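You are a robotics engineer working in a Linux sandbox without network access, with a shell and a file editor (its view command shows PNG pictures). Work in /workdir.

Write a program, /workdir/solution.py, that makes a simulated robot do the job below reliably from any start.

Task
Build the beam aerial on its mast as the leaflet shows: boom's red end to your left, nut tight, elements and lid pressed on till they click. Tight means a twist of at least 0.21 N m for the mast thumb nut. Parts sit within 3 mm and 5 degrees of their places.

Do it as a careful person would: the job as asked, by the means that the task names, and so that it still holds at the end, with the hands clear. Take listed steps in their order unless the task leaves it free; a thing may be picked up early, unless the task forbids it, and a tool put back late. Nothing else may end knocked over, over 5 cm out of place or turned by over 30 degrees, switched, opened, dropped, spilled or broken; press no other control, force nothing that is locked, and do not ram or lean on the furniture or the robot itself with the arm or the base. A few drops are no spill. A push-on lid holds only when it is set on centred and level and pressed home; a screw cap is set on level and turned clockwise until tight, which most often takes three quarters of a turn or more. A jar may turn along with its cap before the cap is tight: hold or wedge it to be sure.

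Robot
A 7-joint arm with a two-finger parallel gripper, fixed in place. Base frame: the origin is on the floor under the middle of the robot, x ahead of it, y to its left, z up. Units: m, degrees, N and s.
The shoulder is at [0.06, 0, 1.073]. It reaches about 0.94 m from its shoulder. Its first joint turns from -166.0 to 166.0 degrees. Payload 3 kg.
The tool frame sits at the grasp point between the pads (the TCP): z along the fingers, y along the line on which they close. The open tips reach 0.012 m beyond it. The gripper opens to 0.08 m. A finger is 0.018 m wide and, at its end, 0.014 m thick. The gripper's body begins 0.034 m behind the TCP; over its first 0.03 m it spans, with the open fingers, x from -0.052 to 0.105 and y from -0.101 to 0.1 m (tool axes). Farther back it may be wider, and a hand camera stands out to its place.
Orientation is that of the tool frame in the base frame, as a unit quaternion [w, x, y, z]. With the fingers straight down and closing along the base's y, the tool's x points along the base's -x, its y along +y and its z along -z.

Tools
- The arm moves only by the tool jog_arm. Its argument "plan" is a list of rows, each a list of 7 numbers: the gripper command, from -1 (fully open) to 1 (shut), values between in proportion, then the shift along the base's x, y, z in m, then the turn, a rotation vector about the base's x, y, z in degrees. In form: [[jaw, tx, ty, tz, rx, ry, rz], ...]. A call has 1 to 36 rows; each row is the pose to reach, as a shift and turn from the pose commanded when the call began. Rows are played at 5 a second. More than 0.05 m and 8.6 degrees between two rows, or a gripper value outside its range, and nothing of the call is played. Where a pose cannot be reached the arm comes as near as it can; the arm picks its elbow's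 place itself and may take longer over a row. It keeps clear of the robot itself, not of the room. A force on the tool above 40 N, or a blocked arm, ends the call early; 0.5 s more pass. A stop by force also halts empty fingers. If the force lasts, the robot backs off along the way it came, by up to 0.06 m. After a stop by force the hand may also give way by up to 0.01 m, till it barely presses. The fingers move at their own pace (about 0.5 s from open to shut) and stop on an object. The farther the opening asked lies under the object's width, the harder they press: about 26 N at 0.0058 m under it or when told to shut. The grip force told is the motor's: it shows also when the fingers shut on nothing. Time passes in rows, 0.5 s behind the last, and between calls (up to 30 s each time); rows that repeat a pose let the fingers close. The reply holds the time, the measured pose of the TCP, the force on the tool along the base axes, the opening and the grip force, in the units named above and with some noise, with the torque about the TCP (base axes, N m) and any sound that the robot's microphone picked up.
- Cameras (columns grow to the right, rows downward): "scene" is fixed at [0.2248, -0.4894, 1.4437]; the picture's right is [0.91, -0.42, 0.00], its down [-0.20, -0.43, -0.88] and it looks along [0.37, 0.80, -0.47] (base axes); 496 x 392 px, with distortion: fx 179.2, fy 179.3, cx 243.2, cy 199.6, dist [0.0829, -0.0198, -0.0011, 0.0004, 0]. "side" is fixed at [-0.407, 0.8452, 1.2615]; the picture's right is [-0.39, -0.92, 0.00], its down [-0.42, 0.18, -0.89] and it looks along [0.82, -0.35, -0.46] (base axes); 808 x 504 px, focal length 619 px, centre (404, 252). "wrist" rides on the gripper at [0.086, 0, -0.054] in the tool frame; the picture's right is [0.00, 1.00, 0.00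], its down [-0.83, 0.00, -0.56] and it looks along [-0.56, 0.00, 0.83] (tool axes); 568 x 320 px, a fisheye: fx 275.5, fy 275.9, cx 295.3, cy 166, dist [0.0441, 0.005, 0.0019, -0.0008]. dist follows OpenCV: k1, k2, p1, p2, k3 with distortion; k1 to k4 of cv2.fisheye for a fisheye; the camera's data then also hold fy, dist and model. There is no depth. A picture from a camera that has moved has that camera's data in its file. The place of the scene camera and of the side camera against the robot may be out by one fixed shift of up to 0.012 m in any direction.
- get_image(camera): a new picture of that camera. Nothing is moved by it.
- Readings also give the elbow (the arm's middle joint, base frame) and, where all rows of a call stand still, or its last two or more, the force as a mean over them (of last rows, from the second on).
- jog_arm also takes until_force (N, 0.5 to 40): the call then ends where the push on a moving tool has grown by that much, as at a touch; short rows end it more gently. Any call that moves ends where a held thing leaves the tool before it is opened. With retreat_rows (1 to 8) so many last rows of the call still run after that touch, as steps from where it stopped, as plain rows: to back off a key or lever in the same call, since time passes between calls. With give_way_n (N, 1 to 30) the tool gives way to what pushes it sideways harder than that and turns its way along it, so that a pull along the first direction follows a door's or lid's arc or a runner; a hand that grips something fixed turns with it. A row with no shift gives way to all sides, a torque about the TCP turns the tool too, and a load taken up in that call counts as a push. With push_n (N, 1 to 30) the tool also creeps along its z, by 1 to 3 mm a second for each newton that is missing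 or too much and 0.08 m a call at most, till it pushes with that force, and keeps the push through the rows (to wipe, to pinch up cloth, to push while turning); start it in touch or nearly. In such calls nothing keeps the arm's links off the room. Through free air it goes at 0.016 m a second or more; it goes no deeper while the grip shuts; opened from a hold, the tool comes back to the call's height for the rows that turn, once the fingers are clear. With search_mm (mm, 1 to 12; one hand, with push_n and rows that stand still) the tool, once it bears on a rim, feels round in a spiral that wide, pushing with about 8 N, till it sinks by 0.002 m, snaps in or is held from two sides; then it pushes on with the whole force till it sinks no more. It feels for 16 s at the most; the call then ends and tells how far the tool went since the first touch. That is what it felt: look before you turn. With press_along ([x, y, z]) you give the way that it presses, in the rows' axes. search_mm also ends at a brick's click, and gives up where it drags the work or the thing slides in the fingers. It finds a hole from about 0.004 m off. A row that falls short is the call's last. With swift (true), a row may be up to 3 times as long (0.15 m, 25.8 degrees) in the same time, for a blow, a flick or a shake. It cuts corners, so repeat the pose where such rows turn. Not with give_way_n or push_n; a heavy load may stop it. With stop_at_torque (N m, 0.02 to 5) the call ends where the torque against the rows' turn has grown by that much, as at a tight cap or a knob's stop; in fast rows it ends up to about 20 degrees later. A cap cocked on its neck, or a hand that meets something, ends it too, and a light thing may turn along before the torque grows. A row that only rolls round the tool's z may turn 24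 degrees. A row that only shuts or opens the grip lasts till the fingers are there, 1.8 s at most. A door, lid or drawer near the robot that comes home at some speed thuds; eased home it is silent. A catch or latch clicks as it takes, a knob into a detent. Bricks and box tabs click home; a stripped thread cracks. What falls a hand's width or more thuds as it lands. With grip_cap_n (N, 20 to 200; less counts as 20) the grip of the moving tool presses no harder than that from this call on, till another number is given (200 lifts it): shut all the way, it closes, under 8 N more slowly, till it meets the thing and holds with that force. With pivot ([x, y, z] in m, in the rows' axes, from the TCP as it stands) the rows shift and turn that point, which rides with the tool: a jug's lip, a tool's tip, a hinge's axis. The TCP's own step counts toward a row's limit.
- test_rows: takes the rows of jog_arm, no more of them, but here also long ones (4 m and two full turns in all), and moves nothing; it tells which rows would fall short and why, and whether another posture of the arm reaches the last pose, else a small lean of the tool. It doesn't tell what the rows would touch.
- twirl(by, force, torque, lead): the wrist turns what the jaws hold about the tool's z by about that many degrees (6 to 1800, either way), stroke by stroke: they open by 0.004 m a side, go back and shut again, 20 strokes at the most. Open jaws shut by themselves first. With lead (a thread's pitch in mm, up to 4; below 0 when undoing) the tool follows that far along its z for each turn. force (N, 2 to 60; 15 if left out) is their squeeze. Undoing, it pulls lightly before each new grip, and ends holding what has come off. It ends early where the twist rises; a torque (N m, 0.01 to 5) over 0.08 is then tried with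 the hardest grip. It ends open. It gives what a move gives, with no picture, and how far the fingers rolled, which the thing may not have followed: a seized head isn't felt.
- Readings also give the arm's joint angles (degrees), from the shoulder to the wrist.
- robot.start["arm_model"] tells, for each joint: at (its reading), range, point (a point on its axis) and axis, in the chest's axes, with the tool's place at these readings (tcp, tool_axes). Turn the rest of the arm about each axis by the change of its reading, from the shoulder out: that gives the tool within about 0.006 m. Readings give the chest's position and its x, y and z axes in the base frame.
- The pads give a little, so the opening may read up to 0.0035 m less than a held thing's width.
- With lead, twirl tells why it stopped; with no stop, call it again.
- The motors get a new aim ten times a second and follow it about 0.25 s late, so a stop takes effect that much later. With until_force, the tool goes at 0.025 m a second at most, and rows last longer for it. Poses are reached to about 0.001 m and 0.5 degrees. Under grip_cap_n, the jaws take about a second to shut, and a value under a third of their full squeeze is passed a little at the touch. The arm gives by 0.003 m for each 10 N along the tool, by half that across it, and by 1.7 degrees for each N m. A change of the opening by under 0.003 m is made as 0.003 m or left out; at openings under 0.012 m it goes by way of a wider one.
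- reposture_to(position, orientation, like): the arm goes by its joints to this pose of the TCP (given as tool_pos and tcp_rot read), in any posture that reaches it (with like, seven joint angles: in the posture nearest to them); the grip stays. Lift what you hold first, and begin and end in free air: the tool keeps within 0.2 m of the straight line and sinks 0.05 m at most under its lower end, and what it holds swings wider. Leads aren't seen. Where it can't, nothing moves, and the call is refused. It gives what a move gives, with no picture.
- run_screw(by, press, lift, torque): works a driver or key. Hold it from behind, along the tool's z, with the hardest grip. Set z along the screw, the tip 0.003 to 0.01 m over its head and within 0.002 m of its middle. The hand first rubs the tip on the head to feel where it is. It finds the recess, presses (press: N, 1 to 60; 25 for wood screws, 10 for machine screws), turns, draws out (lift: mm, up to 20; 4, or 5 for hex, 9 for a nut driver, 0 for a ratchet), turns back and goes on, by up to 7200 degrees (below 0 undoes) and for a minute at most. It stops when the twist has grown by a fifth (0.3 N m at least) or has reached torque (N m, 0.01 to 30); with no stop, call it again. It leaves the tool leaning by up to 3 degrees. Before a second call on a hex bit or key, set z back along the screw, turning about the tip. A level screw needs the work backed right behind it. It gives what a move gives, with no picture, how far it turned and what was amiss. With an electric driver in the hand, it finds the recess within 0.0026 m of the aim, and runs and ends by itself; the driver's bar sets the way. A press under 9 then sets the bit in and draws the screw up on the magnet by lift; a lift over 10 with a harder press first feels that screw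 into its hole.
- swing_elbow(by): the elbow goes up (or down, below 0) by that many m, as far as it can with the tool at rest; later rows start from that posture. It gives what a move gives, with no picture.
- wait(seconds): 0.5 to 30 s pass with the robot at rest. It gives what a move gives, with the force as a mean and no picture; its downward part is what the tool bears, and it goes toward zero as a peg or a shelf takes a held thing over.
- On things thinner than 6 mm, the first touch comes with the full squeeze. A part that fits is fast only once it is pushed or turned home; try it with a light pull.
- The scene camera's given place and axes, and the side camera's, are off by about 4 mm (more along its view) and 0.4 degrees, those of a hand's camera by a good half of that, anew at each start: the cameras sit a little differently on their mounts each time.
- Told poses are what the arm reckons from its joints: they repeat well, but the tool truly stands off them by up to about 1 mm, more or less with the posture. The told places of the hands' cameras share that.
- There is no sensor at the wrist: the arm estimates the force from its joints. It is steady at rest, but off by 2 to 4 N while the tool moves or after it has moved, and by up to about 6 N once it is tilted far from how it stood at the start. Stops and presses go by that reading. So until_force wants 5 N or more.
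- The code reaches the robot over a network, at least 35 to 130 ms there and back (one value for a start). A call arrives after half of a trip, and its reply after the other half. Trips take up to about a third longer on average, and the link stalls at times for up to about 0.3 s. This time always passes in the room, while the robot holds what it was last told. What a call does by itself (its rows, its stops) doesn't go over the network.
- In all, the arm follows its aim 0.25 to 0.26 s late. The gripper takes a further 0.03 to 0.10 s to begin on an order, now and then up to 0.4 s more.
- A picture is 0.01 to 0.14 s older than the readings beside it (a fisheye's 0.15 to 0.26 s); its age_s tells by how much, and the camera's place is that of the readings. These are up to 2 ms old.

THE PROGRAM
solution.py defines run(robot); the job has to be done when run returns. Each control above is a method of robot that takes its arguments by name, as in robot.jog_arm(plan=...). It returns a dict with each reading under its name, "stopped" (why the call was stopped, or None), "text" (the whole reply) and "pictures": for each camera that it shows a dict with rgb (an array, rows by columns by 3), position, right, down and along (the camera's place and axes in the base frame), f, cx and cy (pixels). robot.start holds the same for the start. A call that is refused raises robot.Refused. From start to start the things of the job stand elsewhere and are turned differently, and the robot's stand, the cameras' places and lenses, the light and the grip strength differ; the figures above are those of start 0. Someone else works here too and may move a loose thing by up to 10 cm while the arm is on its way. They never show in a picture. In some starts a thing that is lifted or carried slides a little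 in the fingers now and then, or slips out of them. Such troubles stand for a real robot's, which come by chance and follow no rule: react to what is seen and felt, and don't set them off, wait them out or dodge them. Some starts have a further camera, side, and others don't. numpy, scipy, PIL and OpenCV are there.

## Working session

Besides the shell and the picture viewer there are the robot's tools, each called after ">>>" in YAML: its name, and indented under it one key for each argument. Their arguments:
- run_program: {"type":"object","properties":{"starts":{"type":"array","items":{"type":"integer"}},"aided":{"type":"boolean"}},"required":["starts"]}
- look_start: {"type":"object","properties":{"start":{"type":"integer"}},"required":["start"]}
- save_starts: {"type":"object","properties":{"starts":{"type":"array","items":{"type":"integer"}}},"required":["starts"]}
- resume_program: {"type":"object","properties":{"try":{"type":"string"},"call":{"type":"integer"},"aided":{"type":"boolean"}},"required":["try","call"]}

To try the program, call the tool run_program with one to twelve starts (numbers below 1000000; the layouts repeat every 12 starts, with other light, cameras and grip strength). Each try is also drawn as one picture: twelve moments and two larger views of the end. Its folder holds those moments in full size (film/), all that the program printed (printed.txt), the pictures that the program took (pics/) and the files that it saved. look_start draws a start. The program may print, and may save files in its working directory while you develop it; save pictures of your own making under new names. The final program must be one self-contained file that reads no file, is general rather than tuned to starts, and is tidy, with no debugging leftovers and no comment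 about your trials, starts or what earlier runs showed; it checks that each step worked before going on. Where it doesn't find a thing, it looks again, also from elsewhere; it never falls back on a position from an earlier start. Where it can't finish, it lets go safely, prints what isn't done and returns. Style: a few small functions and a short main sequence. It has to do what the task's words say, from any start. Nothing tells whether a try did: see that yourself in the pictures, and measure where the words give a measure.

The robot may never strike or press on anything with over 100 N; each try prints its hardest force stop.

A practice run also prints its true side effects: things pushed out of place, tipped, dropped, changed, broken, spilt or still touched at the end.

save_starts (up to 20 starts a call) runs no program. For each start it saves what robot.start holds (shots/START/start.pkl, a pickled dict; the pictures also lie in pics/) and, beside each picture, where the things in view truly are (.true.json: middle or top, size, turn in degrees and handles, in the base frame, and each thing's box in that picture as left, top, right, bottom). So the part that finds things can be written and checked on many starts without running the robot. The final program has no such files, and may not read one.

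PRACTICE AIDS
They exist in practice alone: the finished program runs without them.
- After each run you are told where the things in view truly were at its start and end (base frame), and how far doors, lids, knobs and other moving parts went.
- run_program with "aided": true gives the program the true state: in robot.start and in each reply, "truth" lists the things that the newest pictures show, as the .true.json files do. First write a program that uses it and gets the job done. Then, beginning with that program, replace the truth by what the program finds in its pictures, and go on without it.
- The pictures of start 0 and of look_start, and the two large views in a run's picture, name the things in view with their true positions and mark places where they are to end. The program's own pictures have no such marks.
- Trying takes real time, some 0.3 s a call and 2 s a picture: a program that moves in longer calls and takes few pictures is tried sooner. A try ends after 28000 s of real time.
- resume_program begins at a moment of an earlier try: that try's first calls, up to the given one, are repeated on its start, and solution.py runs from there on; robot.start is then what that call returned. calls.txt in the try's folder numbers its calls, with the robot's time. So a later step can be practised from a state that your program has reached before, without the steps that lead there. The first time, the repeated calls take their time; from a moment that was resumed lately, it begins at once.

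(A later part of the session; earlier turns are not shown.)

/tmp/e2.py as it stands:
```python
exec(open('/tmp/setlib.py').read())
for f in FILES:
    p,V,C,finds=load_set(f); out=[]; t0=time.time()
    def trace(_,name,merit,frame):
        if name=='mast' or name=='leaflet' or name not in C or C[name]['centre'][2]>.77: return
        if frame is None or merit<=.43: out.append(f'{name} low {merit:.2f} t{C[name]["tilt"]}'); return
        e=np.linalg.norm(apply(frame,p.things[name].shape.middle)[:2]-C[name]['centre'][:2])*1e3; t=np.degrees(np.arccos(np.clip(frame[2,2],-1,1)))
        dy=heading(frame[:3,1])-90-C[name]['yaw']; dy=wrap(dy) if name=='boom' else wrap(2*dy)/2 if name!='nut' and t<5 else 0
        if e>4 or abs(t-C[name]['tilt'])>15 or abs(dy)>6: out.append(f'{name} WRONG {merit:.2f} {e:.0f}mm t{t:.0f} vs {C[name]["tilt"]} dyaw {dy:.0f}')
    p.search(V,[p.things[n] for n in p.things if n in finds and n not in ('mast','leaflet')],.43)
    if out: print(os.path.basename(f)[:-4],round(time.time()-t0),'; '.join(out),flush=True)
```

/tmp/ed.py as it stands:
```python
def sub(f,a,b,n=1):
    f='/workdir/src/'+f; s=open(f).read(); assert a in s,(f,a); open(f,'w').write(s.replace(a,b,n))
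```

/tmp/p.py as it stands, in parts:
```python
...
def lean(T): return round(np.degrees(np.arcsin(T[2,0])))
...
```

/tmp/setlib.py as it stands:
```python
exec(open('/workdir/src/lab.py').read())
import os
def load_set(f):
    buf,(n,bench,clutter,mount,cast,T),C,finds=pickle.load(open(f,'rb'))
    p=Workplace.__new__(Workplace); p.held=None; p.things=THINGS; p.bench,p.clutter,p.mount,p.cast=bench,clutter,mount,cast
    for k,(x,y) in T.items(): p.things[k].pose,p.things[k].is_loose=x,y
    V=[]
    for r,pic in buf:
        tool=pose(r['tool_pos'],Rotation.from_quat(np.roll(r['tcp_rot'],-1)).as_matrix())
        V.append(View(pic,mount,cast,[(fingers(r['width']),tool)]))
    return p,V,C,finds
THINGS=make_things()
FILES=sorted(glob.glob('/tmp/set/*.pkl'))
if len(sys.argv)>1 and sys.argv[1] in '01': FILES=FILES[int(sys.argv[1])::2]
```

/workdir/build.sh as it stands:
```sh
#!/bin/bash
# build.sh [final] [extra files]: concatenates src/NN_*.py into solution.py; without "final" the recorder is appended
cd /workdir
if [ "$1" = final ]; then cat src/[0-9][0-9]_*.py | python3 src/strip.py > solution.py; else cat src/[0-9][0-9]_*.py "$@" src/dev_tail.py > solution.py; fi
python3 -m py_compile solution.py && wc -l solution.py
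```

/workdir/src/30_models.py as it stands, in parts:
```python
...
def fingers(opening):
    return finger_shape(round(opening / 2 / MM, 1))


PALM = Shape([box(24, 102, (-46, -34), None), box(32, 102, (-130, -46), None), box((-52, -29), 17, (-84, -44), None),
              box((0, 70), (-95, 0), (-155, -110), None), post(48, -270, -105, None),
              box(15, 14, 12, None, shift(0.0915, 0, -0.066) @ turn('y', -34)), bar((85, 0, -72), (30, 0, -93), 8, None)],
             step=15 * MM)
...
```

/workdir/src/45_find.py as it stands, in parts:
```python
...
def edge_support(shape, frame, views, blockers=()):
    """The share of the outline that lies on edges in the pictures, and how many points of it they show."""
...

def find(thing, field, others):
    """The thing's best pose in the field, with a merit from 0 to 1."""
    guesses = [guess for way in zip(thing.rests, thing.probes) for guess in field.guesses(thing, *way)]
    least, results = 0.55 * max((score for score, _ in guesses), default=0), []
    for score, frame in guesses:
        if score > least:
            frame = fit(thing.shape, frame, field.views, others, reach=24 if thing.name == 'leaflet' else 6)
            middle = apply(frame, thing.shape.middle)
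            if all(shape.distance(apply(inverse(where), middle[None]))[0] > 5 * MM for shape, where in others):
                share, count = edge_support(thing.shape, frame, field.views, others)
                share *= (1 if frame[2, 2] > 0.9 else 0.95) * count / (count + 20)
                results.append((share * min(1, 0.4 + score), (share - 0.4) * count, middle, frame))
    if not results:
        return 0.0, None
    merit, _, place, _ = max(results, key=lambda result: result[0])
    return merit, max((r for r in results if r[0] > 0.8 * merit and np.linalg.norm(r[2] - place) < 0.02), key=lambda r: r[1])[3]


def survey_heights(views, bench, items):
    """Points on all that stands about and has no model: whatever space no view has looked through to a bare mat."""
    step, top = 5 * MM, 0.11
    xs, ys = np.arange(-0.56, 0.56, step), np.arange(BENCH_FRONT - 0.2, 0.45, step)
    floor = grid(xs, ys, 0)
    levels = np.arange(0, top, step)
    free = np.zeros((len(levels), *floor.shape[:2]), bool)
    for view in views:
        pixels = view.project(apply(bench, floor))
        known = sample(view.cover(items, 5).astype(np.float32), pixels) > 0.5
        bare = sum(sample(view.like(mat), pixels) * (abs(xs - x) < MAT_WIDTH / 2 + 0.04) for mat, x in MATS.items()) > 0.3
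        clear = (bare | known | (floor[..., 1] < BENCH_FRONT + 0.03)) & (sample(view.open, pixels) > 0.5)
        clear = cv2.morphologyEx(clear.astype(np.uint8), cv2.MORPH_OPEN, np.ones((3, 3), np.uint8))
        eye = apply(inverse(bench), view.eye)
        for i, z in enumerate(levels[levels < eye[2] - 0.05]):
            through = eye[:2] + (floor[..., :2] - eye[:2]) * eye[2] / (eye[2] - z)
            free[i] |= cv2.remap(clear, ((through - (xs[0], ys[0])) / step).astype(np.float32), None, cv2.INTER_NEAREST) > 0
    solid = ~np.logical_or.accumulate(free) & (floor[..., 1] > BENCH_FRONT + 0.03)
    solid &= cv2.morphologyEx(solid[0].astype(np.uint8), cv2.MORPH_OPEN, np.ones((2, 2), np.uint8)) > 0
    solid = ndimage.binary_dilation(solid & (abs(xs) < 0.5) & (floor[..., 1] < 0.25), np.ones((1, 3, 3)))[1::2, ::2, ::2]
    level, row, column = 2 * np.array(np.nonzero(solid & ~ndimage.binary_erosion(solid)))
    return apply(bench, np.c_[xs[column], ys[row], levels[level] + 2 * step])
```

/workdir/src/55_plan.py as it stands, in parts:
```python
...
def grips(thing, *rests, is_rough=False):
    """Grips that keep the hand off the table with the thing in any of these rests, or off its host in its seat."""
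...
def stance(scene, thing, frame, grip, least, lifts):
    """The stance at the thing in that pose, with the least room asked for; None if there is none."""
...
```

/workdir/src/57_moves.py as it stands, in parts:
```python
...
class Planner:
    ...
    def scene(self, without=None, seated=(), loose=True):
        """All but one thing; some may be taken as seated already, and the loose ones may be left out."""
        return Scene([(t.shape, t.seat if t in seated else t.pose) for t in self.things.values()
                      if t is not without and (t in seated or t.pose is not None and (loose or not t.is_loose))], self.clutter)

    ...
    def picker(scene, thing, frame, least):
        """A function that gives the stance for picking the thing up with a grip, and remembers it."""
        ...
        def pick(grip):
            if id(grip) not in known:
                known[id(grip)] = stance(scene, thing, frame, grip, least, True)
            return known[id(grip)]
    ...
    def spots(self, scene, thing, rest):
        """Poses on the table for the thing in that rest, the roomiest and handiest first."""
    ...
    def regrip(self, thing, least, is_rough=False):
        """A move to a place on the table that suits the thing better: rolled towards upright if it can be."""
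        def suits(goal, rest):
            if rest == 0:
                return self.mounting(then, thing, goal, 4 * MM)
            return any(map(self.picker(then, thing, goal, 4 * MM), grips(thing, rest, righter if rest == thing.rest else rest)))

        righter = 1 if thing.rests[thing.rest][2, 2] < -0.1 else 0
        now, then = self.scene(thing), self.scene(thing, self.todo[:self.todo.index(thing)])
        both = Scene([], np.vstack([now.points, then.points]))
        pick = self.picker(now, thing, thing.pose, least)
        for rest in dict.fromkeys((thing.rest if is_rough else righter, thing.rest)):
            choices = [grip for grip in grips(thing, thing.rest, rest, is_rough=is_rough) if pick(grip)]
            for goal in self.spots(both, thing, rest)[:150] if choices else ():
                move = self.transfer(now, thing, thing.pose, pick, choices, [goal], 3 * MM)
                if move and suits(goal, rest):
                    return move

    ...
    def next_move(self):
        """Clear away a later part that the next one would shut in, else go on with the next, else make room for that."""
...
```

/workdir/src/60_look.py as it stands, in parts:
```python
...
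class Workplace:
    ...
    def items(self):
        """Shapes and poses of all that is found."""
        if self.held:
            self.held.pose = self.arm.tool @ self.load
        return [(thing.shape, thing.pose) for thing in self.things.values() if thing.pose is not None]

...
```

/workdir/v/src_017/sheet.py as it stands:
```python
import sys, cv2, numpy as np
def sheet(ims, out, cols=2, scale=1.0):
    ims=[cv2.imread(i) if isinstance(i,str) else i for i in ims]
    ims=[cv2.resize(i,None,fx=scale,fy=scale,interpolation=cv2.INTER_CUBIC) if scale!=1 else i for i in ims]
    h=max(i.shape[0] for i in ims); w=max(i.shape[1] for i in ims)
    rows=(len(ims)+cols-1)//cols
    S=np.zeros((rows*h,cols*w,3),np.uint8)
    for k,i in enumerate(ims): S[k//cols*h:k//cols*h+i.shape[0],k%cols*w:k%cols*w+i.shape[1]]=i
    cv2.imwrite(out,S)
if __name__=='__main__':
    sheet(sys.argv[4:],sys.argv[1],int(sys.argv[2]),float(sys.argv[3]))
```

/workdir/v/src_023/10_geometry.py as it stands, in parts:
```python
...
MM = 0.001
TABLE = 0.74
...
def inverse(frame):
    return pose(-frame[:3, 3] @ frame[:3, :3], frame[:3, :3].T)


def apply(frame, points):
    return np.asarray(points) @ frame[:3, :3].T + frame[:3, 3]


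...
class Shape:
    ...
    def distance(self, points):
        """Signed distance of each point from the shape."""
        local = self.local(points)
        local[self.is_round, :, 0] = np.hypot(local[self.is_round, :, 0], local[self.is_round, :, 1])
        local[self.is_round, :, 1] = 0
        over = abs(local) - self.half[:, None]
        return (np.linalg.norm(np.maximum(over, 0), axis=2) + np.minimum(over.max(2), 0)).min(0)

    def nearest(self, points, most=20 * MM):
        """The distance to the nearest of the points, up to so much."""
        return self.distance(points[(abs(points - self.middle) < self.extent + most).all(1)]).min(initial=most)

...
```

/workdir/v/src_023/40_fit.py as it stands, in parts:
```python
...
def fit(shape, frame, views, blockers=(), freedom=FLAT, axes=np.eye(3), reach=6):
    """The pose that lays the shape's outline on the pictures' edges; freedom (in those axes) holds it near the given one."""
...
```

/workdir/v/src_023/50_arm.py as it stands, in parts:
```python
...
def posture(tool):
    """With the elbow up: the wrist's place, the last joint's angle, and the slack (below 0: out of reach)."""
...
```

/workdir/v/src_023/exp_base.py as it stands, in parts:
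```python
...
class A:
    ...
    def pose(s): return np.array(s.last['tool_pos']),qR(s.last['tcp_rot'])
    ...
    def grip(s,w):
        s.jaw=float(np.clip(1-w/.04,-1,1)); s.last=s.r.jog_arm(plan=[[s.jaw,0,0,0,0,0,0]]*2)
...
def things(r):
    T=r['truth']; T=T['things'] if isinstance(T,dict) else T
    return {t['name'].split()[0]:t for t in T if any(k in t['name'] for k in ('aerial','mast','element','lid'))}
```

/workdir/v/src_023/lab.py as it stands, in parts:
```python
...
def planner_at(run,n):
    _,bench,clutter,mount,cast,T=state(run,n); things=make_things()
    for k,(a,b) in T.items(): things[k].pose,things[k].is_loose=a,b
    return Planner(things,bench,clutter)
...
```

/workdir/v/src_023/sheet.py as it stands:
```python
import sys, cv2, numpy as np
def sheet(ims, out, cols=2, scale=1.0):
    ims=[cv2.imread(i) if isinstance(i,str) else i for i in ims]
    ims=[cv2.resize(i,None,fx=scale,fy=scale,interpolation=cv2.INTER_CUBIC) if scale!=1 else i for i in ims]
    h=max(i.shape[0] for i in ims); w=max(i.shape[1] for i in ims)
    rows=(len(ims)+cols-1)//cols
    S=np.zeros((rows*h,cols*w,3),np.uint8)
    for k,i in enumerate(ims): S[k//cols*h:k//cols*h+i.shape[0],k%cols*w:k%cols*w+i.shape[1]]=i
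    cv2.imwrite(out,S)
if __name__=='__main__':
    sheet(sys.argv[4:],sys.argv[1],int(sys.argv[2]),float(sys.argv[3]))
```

View /tmp/v.png

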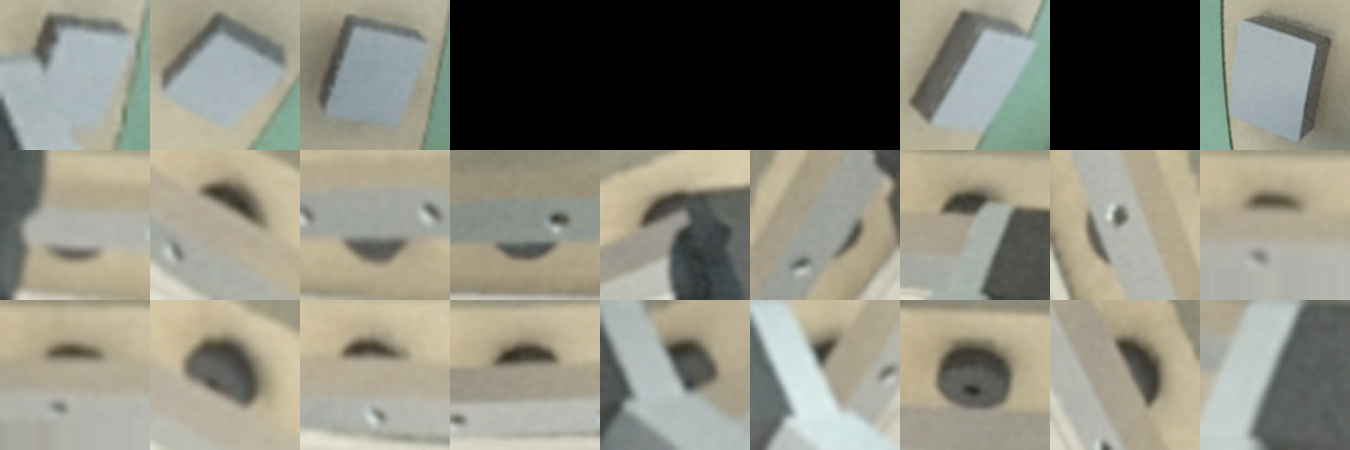

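```bash
cd /workdir && export OMP_NUM_THREADS=1 OPENBLAS_NUM_THREADS=1 && python3 - <<'E'
s=open('/workdir/src/45_find.py').read()
a=s.index('def find(thing, field, others):'); b=s.index('def survey_heights')
s=s[:a]+'''Reading = collections.namedtuple('Reading', 'merit evidence score middle frame')


def find(thing, field, others):
    """The thing's best pose in the field, with a merit from 0 to 1. Rival readings of one place get a second fit."""
    def read(score, start):
        frame = fit(thing.shape, start, field.views, others, reach=24 if thing.name == 'leaflet' else 6)
        middle = apply(frame, thing.shape.middle)
        is_free = all(shape.distance(apply(inverse(where), middle[None]))[0] > 5 * MM for shape, where in others)
        share, count = edge_support(thing.shape, frame, field.views, others)
        share *= is_free * (1 if frame[2, 2] > 0.9 else 0.95) * count / (count + 20)
        return Reading(share * min(1, 0.4 + score), (share - 0.4) * count, score, middle, frame)

    guesses = [guess for way in zip(thing.rests, thing.probes) for guess in field.guesses(thing, *way)]
    if not guesses:
        return 0.0, None
    least = 0.55 * max(score for score, _ in guesses)
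    readings = [read(score, start) for score, start in guesses if score > least]
    best = max(readings, key=lambda r: r.merit)
    rivals = [r for r in readings if np.linalg.norm(r.middle - best.middle) < 0.02]
    rivals += [read(r.score, pose((best.middle - r.middle) * (1, 1, 0)) @ r.frame) for r in rivals if r is not best]
    merit = max(r.merit for r in rivals)
    return merit, max((r for r in rivals if r.merit >= 0.8 * merit), key=lambda r: r.evidence).frame


'''+s[b:]
open('/workdir/src/45_find.py','w').write(s)
E
(python3 /tmp/e2.py 0 > /tmp/o0 & python3 /tmp/e2.py 1 > /tmp/o1; wait); cat /tmp/o0 /tmp/o1 | sort > /tmp/e2.new; cat /tmp/e2.new
```

```text
Still running in the background as job /tmp/bash_jobs.1000/99aca08c4d23 (pid 7298).
```

```bash
cat /tmp/bash_jobs.1000/99aca08c4d23/stdout /tmp/bash_jobs.1000/99aca08c4d23/stderr
```

```text
022_start32_116 26 nut WRONG 0.43 569mm t0 vs 0 dyaw 0
022_start32_169 20 nut low 0.28 t0
022_start32_222 21 nut low 0.28 t0
022_start32_299 25 nut low 0.35 t0
022_start32_92 20 nut low 0.29 t0
024_start54_360 18 white WRONG 0.70 5mm t0 vs 0 dyaw -1; blue WRONG 0.62 36mm t0 vs 0 dyaw -3
024_start54_412 18 white WRONG 0.71 5mm t0 vs 0 dyaw -1; blue WRONG 0.61 36mm t0 vs 0 dyaw -3
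024_start54_438 18 white WRONG 0.71 5mm t0 vs 0 dyaw -2; blue WRONG 0.56 36mm t0 vs 0 dyaw -3
024_start54_464 19 white WRONG 0.69 5mm t0 vs 0 dyaw -2; blue WRONG 0.61 36mm t0 vs 0 dyaw -3
```

```bash
cd /workdir && export OMP_NUM_THREADS=1 OPENBLAS_NUM_THREADS=1 && python3 /tmp/mk.py 024_start54 blue 200 | cut -c1-130 | head -20; tail -5 runs/024_start54/trace.txt | cut -c1-150; grep ' move ' runs/024_start54/trace.txt | tail -8 | cut -c1-100
```

```text
262 465 move blue rest 0 lean 0 0 w25 a140.0 open 39 39 cost 0.0 0.0 || [ 159. -160.   13.] y-42.0 t0
276 486 down blue True [-0.  -0.2  0.2][0. 0. 0.] || [ 159. -160.   13.] y-42.0 t0
280 490 move blue rest 0 lean 0 0 w20 a225.0 open 34 34 cost 0.0 0.0 || [ 159. -160.   13.] y-42.0 t0
294 514 down blue False [ 0.2 -0.5  0.3][0. 0. 0.] || [ 159. -160.   13.] y-42.0 t0
334 569 TROUBLE the hand cannot get at the nut part || [ 159. -160.   13.] y-42.0 t0
360 607 find blue 0.62 at [ 166. -195.    0.] up [0. 0. 1.] || [ 159. -160.   13.] y-42.0 t0
360 607 TROUBLE the hand cannot get at the nut part || [ 159. -160.   13.] y-42.0 t0
386 655 find blue 0.62 at [ 166. -195.    0.] up [0. 0. 1.] || [ 159. -160.   13.] y-42.0 t0
386 655 TROUBLE the hand cannot get at the nut part || [ 159. -160.   13.] y-42.0 t0
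412 703 find blue 0.61 at [ 166. -195.    0.] up [0. 0. 1.] || [ 159. -160.   13.] y-42.0 t0
412 703 TROUBLE the hand cannot get at the nut part || [ 159. -160.   13.] y-42.0 t0
438 752 find blue 0.56 at [ 166. -195.    0.] up [0. 0. 1.] || [ 159. -160.   13.] y-42.0 t0
438 752 TROUBLE the hand cannot get at the nut part || [ 159. -160.   13.] y-42.0 t0
464 800 find blue 0.61 at [ 166. -195.    0.] up [0. 0. 1.] || [ 159. -160.   13.] y-42.0 t0
464 800 TROUBLE the hand cannot get at the nut part || [ 159. -160.   13.] y-42.0 t0
490 848 find blue 0.59 at [ 166. -195.    0.] up [0. 0. 1.] || [ 159. -160.   13.] y-42.0 t0
490 848 TROUBLE the hand cannot get at the nut part || [ 159. -160.   13.] y-42.0 t0
490 848 find blue 0.59 [585.3 108.7 740. ][  0.    0.  135.2]
490 848 find purple 0.70 [498.1 274.6 749.8][-109.2   31.2  109.2]
490 848 find nut 0.63 [660.1 100.3 753.7][ -69.2 -166.2   -0. ]
490 848 find lid 0.79 [515.8 621.6 740. ][-0.  -0.  32.8]
490 848 TROUBLE the hand cannot get at the nut part
190 348 move nut rest 2 lean 0 0 w27 a64.0 open 41 41 cost 0.0 0.0
208 378 move nut rest 2 lean 0 0 w27 a64.0 open 41 41 cost 0.0 0.0
226 406 move nut rest 2 lean 0 0 w27 a64.0 open 41 41 cost 0.0 0.0
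244 436 move nut rest 2 lean 0 0 w27 a64.0 open 41 41 cost 0.0 0.0
262 465 move blue rest 0 lean 0 0 w25 a140.0 open 39 39 cost 0.0 0.0
280 490 move blue rest 0 lean 0 0 w20 a225.0 open 34 34 cost 0.0 0.0
298 517 move white rest 0 lean 0 0 w20 a225.0 open 34 34 cost 0.0 0.0
316 543 move white rest 0 lean 0 0 w20 a225.0 open 34 34 cost 0.0 0.0
```

View /workdir/runs/024_start54/film.png

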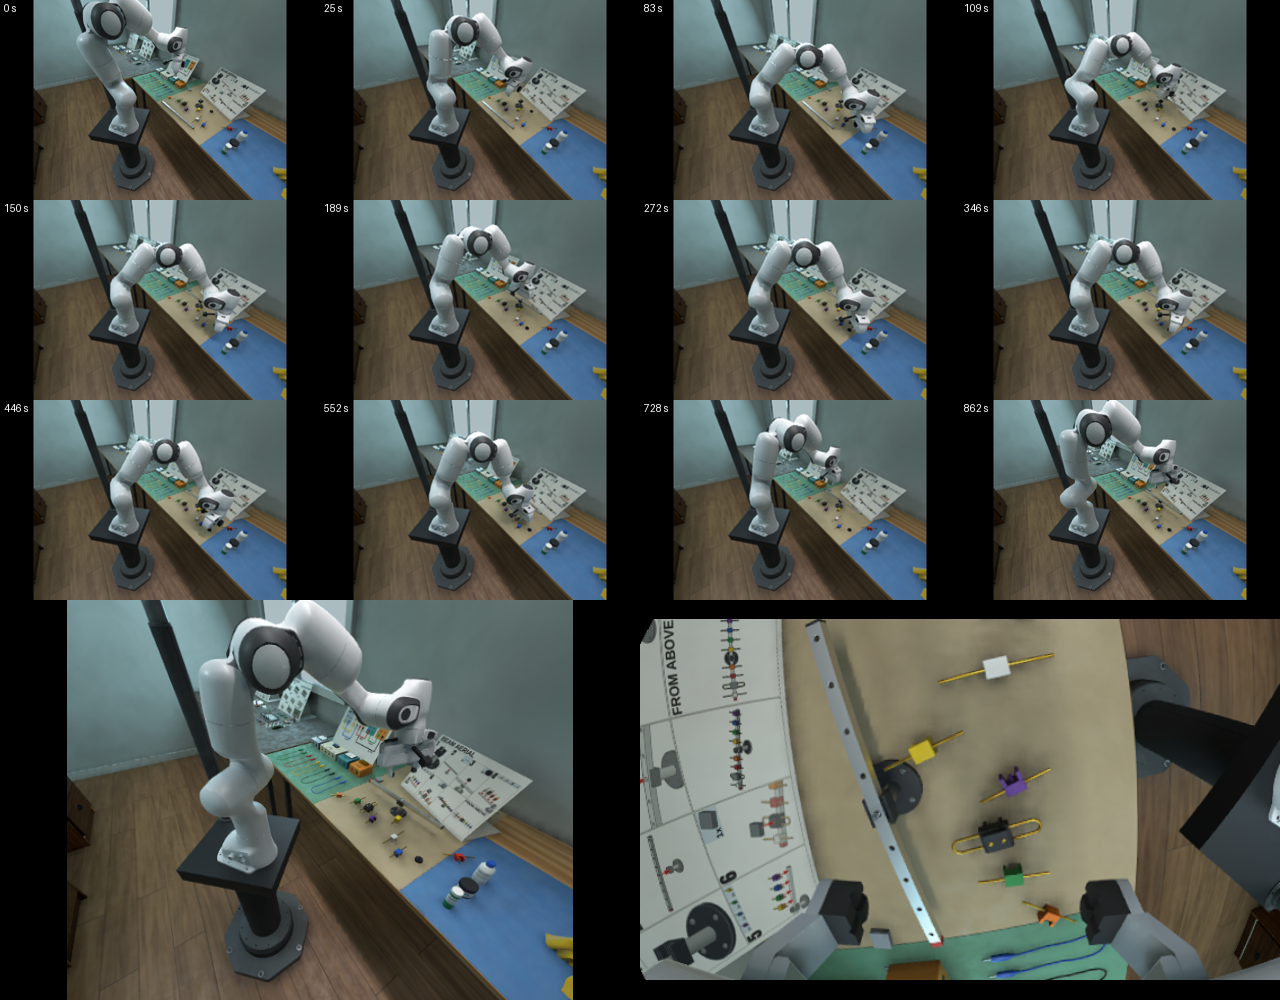

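```bash
cd /workdir && export OMP_NUM_THREADS=1 OPENBLAS_NUM_THREADS=1 && cat > /tmp/b2.py <<'E'
exec(open('/workdir/src/lab.py').read())
# plays the planner forward from a state till that part is mounted
for a in sys.argv[1:]:
    run,n,name=a.split(':'); P=planner_at(run,int(n)); out=[]; t0=time.time()
    for i in range(8):
        try: m=Planner(P.things,P.bench,P.clutter).next_move()
        except Trouble as e: out.append(str(e)); break
        r=m.thing.rest; lean=lambda T: round(np.degrees(np.arcsin((T@m.grip.tool)[2,0]))); l=lean(m.thing.pose),lean(m.goal)
        m.thing.pose=m.goal; m.thing.times_moved+=1
        out.append(f'{m.thing.name}{r}>{"M" if m.mounts else m.thing.rest}{l}a{m.grip.area:.0f}')
        if m.mounts: break
    print(a,round(time.time()-t0),' '.join(out))
E
python3 /tmp/b2.py 024_start54:100:nut 024_start54:118:nut 024_start48:217:nut & python3 /tmp/b2.py 024_start55:541:lid 024_start55:559:lid 024_start51:765:lid 024_start48:253:nut; wait
```

```text
024_start55:541:lid 3 lid2>1(-30, 60)a100 lid1>1(0, 0)a240 lid1>0(-40, 50)a79 lid0>M(0, 0)a180
024_start55:559:lid 3 lid2>1(-30, 60)a100 lid1>1(0, 0)a240 lid1>0(-40, 50)a79 lid0>M(0, 0)a180
024_start51:765:lid 2 lid2>2(0, 0)a180 lid2>1(50, -40)a79 lid1>0(65, -25)a57 lid0>M(0, 0)a180
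024_start48:253:nut 41 nut2>2(0, 0)a64 nut2>2(0, 0)a64 nut2>2(0, 0)a64 nut2>2(0, 0)a64 nut2>2(0, 0)a64 nut2>2(0, 0)a64 nut2>2(0, 0)a64 nut2>2(0, 0)a64
024_start54:100:nut 12 nut2>2(0, 0)a64 nut2>1(-30, 60)a37 nut1>1(0, 0)a192 nut1>0(-35, 55)a70 nut0>M(0, 0)a80
024_start54:118:nut 7 nut2>1(-30, 60)a37 nut1>1(0, 0)a192 nut1>0(-35, 55)a70 nut0>M(0, 0)a80
024_start48:217:nut 40 nut2>2(0, 0)a64 nut2>2(0, 0)a64 nut2>2(0, 0)a64 nut2>2(0, 0)a64 nut2>2(0, 0)a64 nut2>2(0, 0)a64 nut2>2(0, 0)a64 nut2>2(0, 0)a64
```

```bash
cd /workdir && export OMP_NUM_THREADS=1 OPENBLAS_NUM_THREADS=1 && cat > /tmp/b3.py <<'E'
exec(open('/workdir/src/lab.py').read())
for run,n,name in (('024_start48',253,'nut'),('024_start54',118,'nut')):
    P=planner_at(run,n); th=P.things[name]; now=P.scene(th); B=inverse(P.bench)
    G=grips(th,2,1); pick=P.picker(now,th,th.pose,3*MM); print([bool(pick(g)) for g in G])
    S=P.spots(now,th,1); why=collections.Counter(); ok=[]
    for i,goal in enumerate(S):
        for k,g in enumerate(G):
            tool=goal@g.tool; loc=apply(inverse(tool),now.points); wrist,_,slack=posture(tool)
            r='slack' if slack<.1 else 'wrist' if wrist[2]-TABLE-.08<3*MM else 'fingers' if fingers(g.width+3.6*MM).nearest(loc)<3*MM else 'palm' if PALM.nearest(loc)<6*MM else 'way' if not stance(now,th,goal,g,3*MM,False) else 'OK'
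            why[k,r]+=1
            if r=='OK': ok.append((i,k))
    print(len(S),sorted(why.items()),ok[:30])
E
python3 /tmp/b3.py
```

```text
[False, True]
709 [((0, 'OK'), 16), ((0, 'fingers'), 68), ((0, 'palm'), 133), ((0, 'slack'), 489), ((0, 'way'), 3), ((1, 'OK'), 3), ((1, 'fingers'), 97), ((1, 'palm'), 110), ((1, 'slack'), 497), ((1, 'way'), 2)] [(12, 0), (15, 0), (43, 0), (142, 0), (170, 0), (172, 1), (195, 1), (206, 0), (238, 1), (374, 0), (410, 0), (425, 0), (495, 0), (517, 0), (574, 0), (584, 0), (585, 0), (590, 0), (671, 0)]
[False, True]
765 [((0, 'OK'), 53), ((0, 'fingers'), 62), ((0, 'palm'), 177), ((0, 'slack'), 458), ((0, 'way'), 15), ((1, 'OK'), 22), ((1, 'fingers'), 118), ((1, 'palm'), 225), ((1, 'slack'), 400)] [(16, 0), (20, 0), (39, 0), (91, 0), (102, 0), (102, 1), (104, 0), (105, 0), (114, 0), (120, 0), (131, 0), (145, 0), (156, 1), (161, 0), (164, 0), (165, 0), (172, 0), (180, 0), (183, 1), (184, 1), (190, 0), (199, 0), (200, 0), (203, 0), (205, 0), (216, 0), (216, 1), (225, 0), (229, 1), (235, 0)]
```

```bash
cd /workdir && export OMP_NUM_THREADS=1 OPENBLAS_NUM_THREADS=1 && python3 - <<'E'
exec(open('/tmp/ed.py').read())
sub('57_moves.py','self.spots(both, thing, rest)[:150] if choices','self.spots(both, thing, rest)[:150 * (1 + thing.times_moved)] if choices')
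E
python3 /tmp/b2.py 024_start48:217:nut & python3 /tmp/b2.py 024_start48:253:nut 024_start49:121:nut; wait; sed -n '/def regrip/,/def is_handy/p' src/57_moves.py; sed -i "s/^_VICTIMS = .*/_VICTIMS = 'nut', 'lid', 'black'/" src/x_monkey.py; ./build.sh src/x_monkey.py
```

```text
024_start48:217:nut 12 nut2>2(0, 0)a64 nut2>1(-30, 60)a37 nut1>1(0, 0)a192 nut1>0(-25, 65)a23 nut0>M(0, 0)a80
024_start48:253:nut 12 nut2>2(0, 0)a64 nut2>1(-30, 60)a37 nut1>1(0, 0)a192 nut1>0(-25, 65)a23 nut0>M(0, 0)a80
024_start49:121:nut 3 nut0>0(25, 25)a78 nut0>M(0, 0)a80
    def regrip(self, thing, least, is_rough=False):
        """A move to a place on the table that suits the thing better: rolled towards upright if it can be."""
        def suits(goal, rest):
            if rest == 0:
                return self.mounting(then, thing, goal, 4 * MM)
            return any(map(self.picker(then, thing, goal, 4 * MM), grips(thing, rest, righter if rest == thing.rest else rest)))

        righter = 1 if thing.rests[thing.rest][2, 2] < -0.1 else 0
        now, then = self.scene(thing), self.scene(thing, self.todo[:self.todo.index(thing)])
        both = Scene([], np.vstack([now.points, then.points]))
        pick = self.picker(now, thing, thing.pose, least)
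        for rest in dict.fromkeys((thing.rest if is_rough else righter, thing.rest)):
            choices = [grip for grip in grips(thing, thing.rest, rest, is_rough=is_rough) if pick(grip)]
            for goal in self.spots(both, thing, rest)[:150 * (1 + thing.times_moved)] if choices else ():
                move = self.transfer(now, thing, thing.pose, pick, choices, [goal], 3 * MM)
                if move and suits(goal, rest):
                    return move

    def is_handy(self, scene, thing):
1488 solution.py
```

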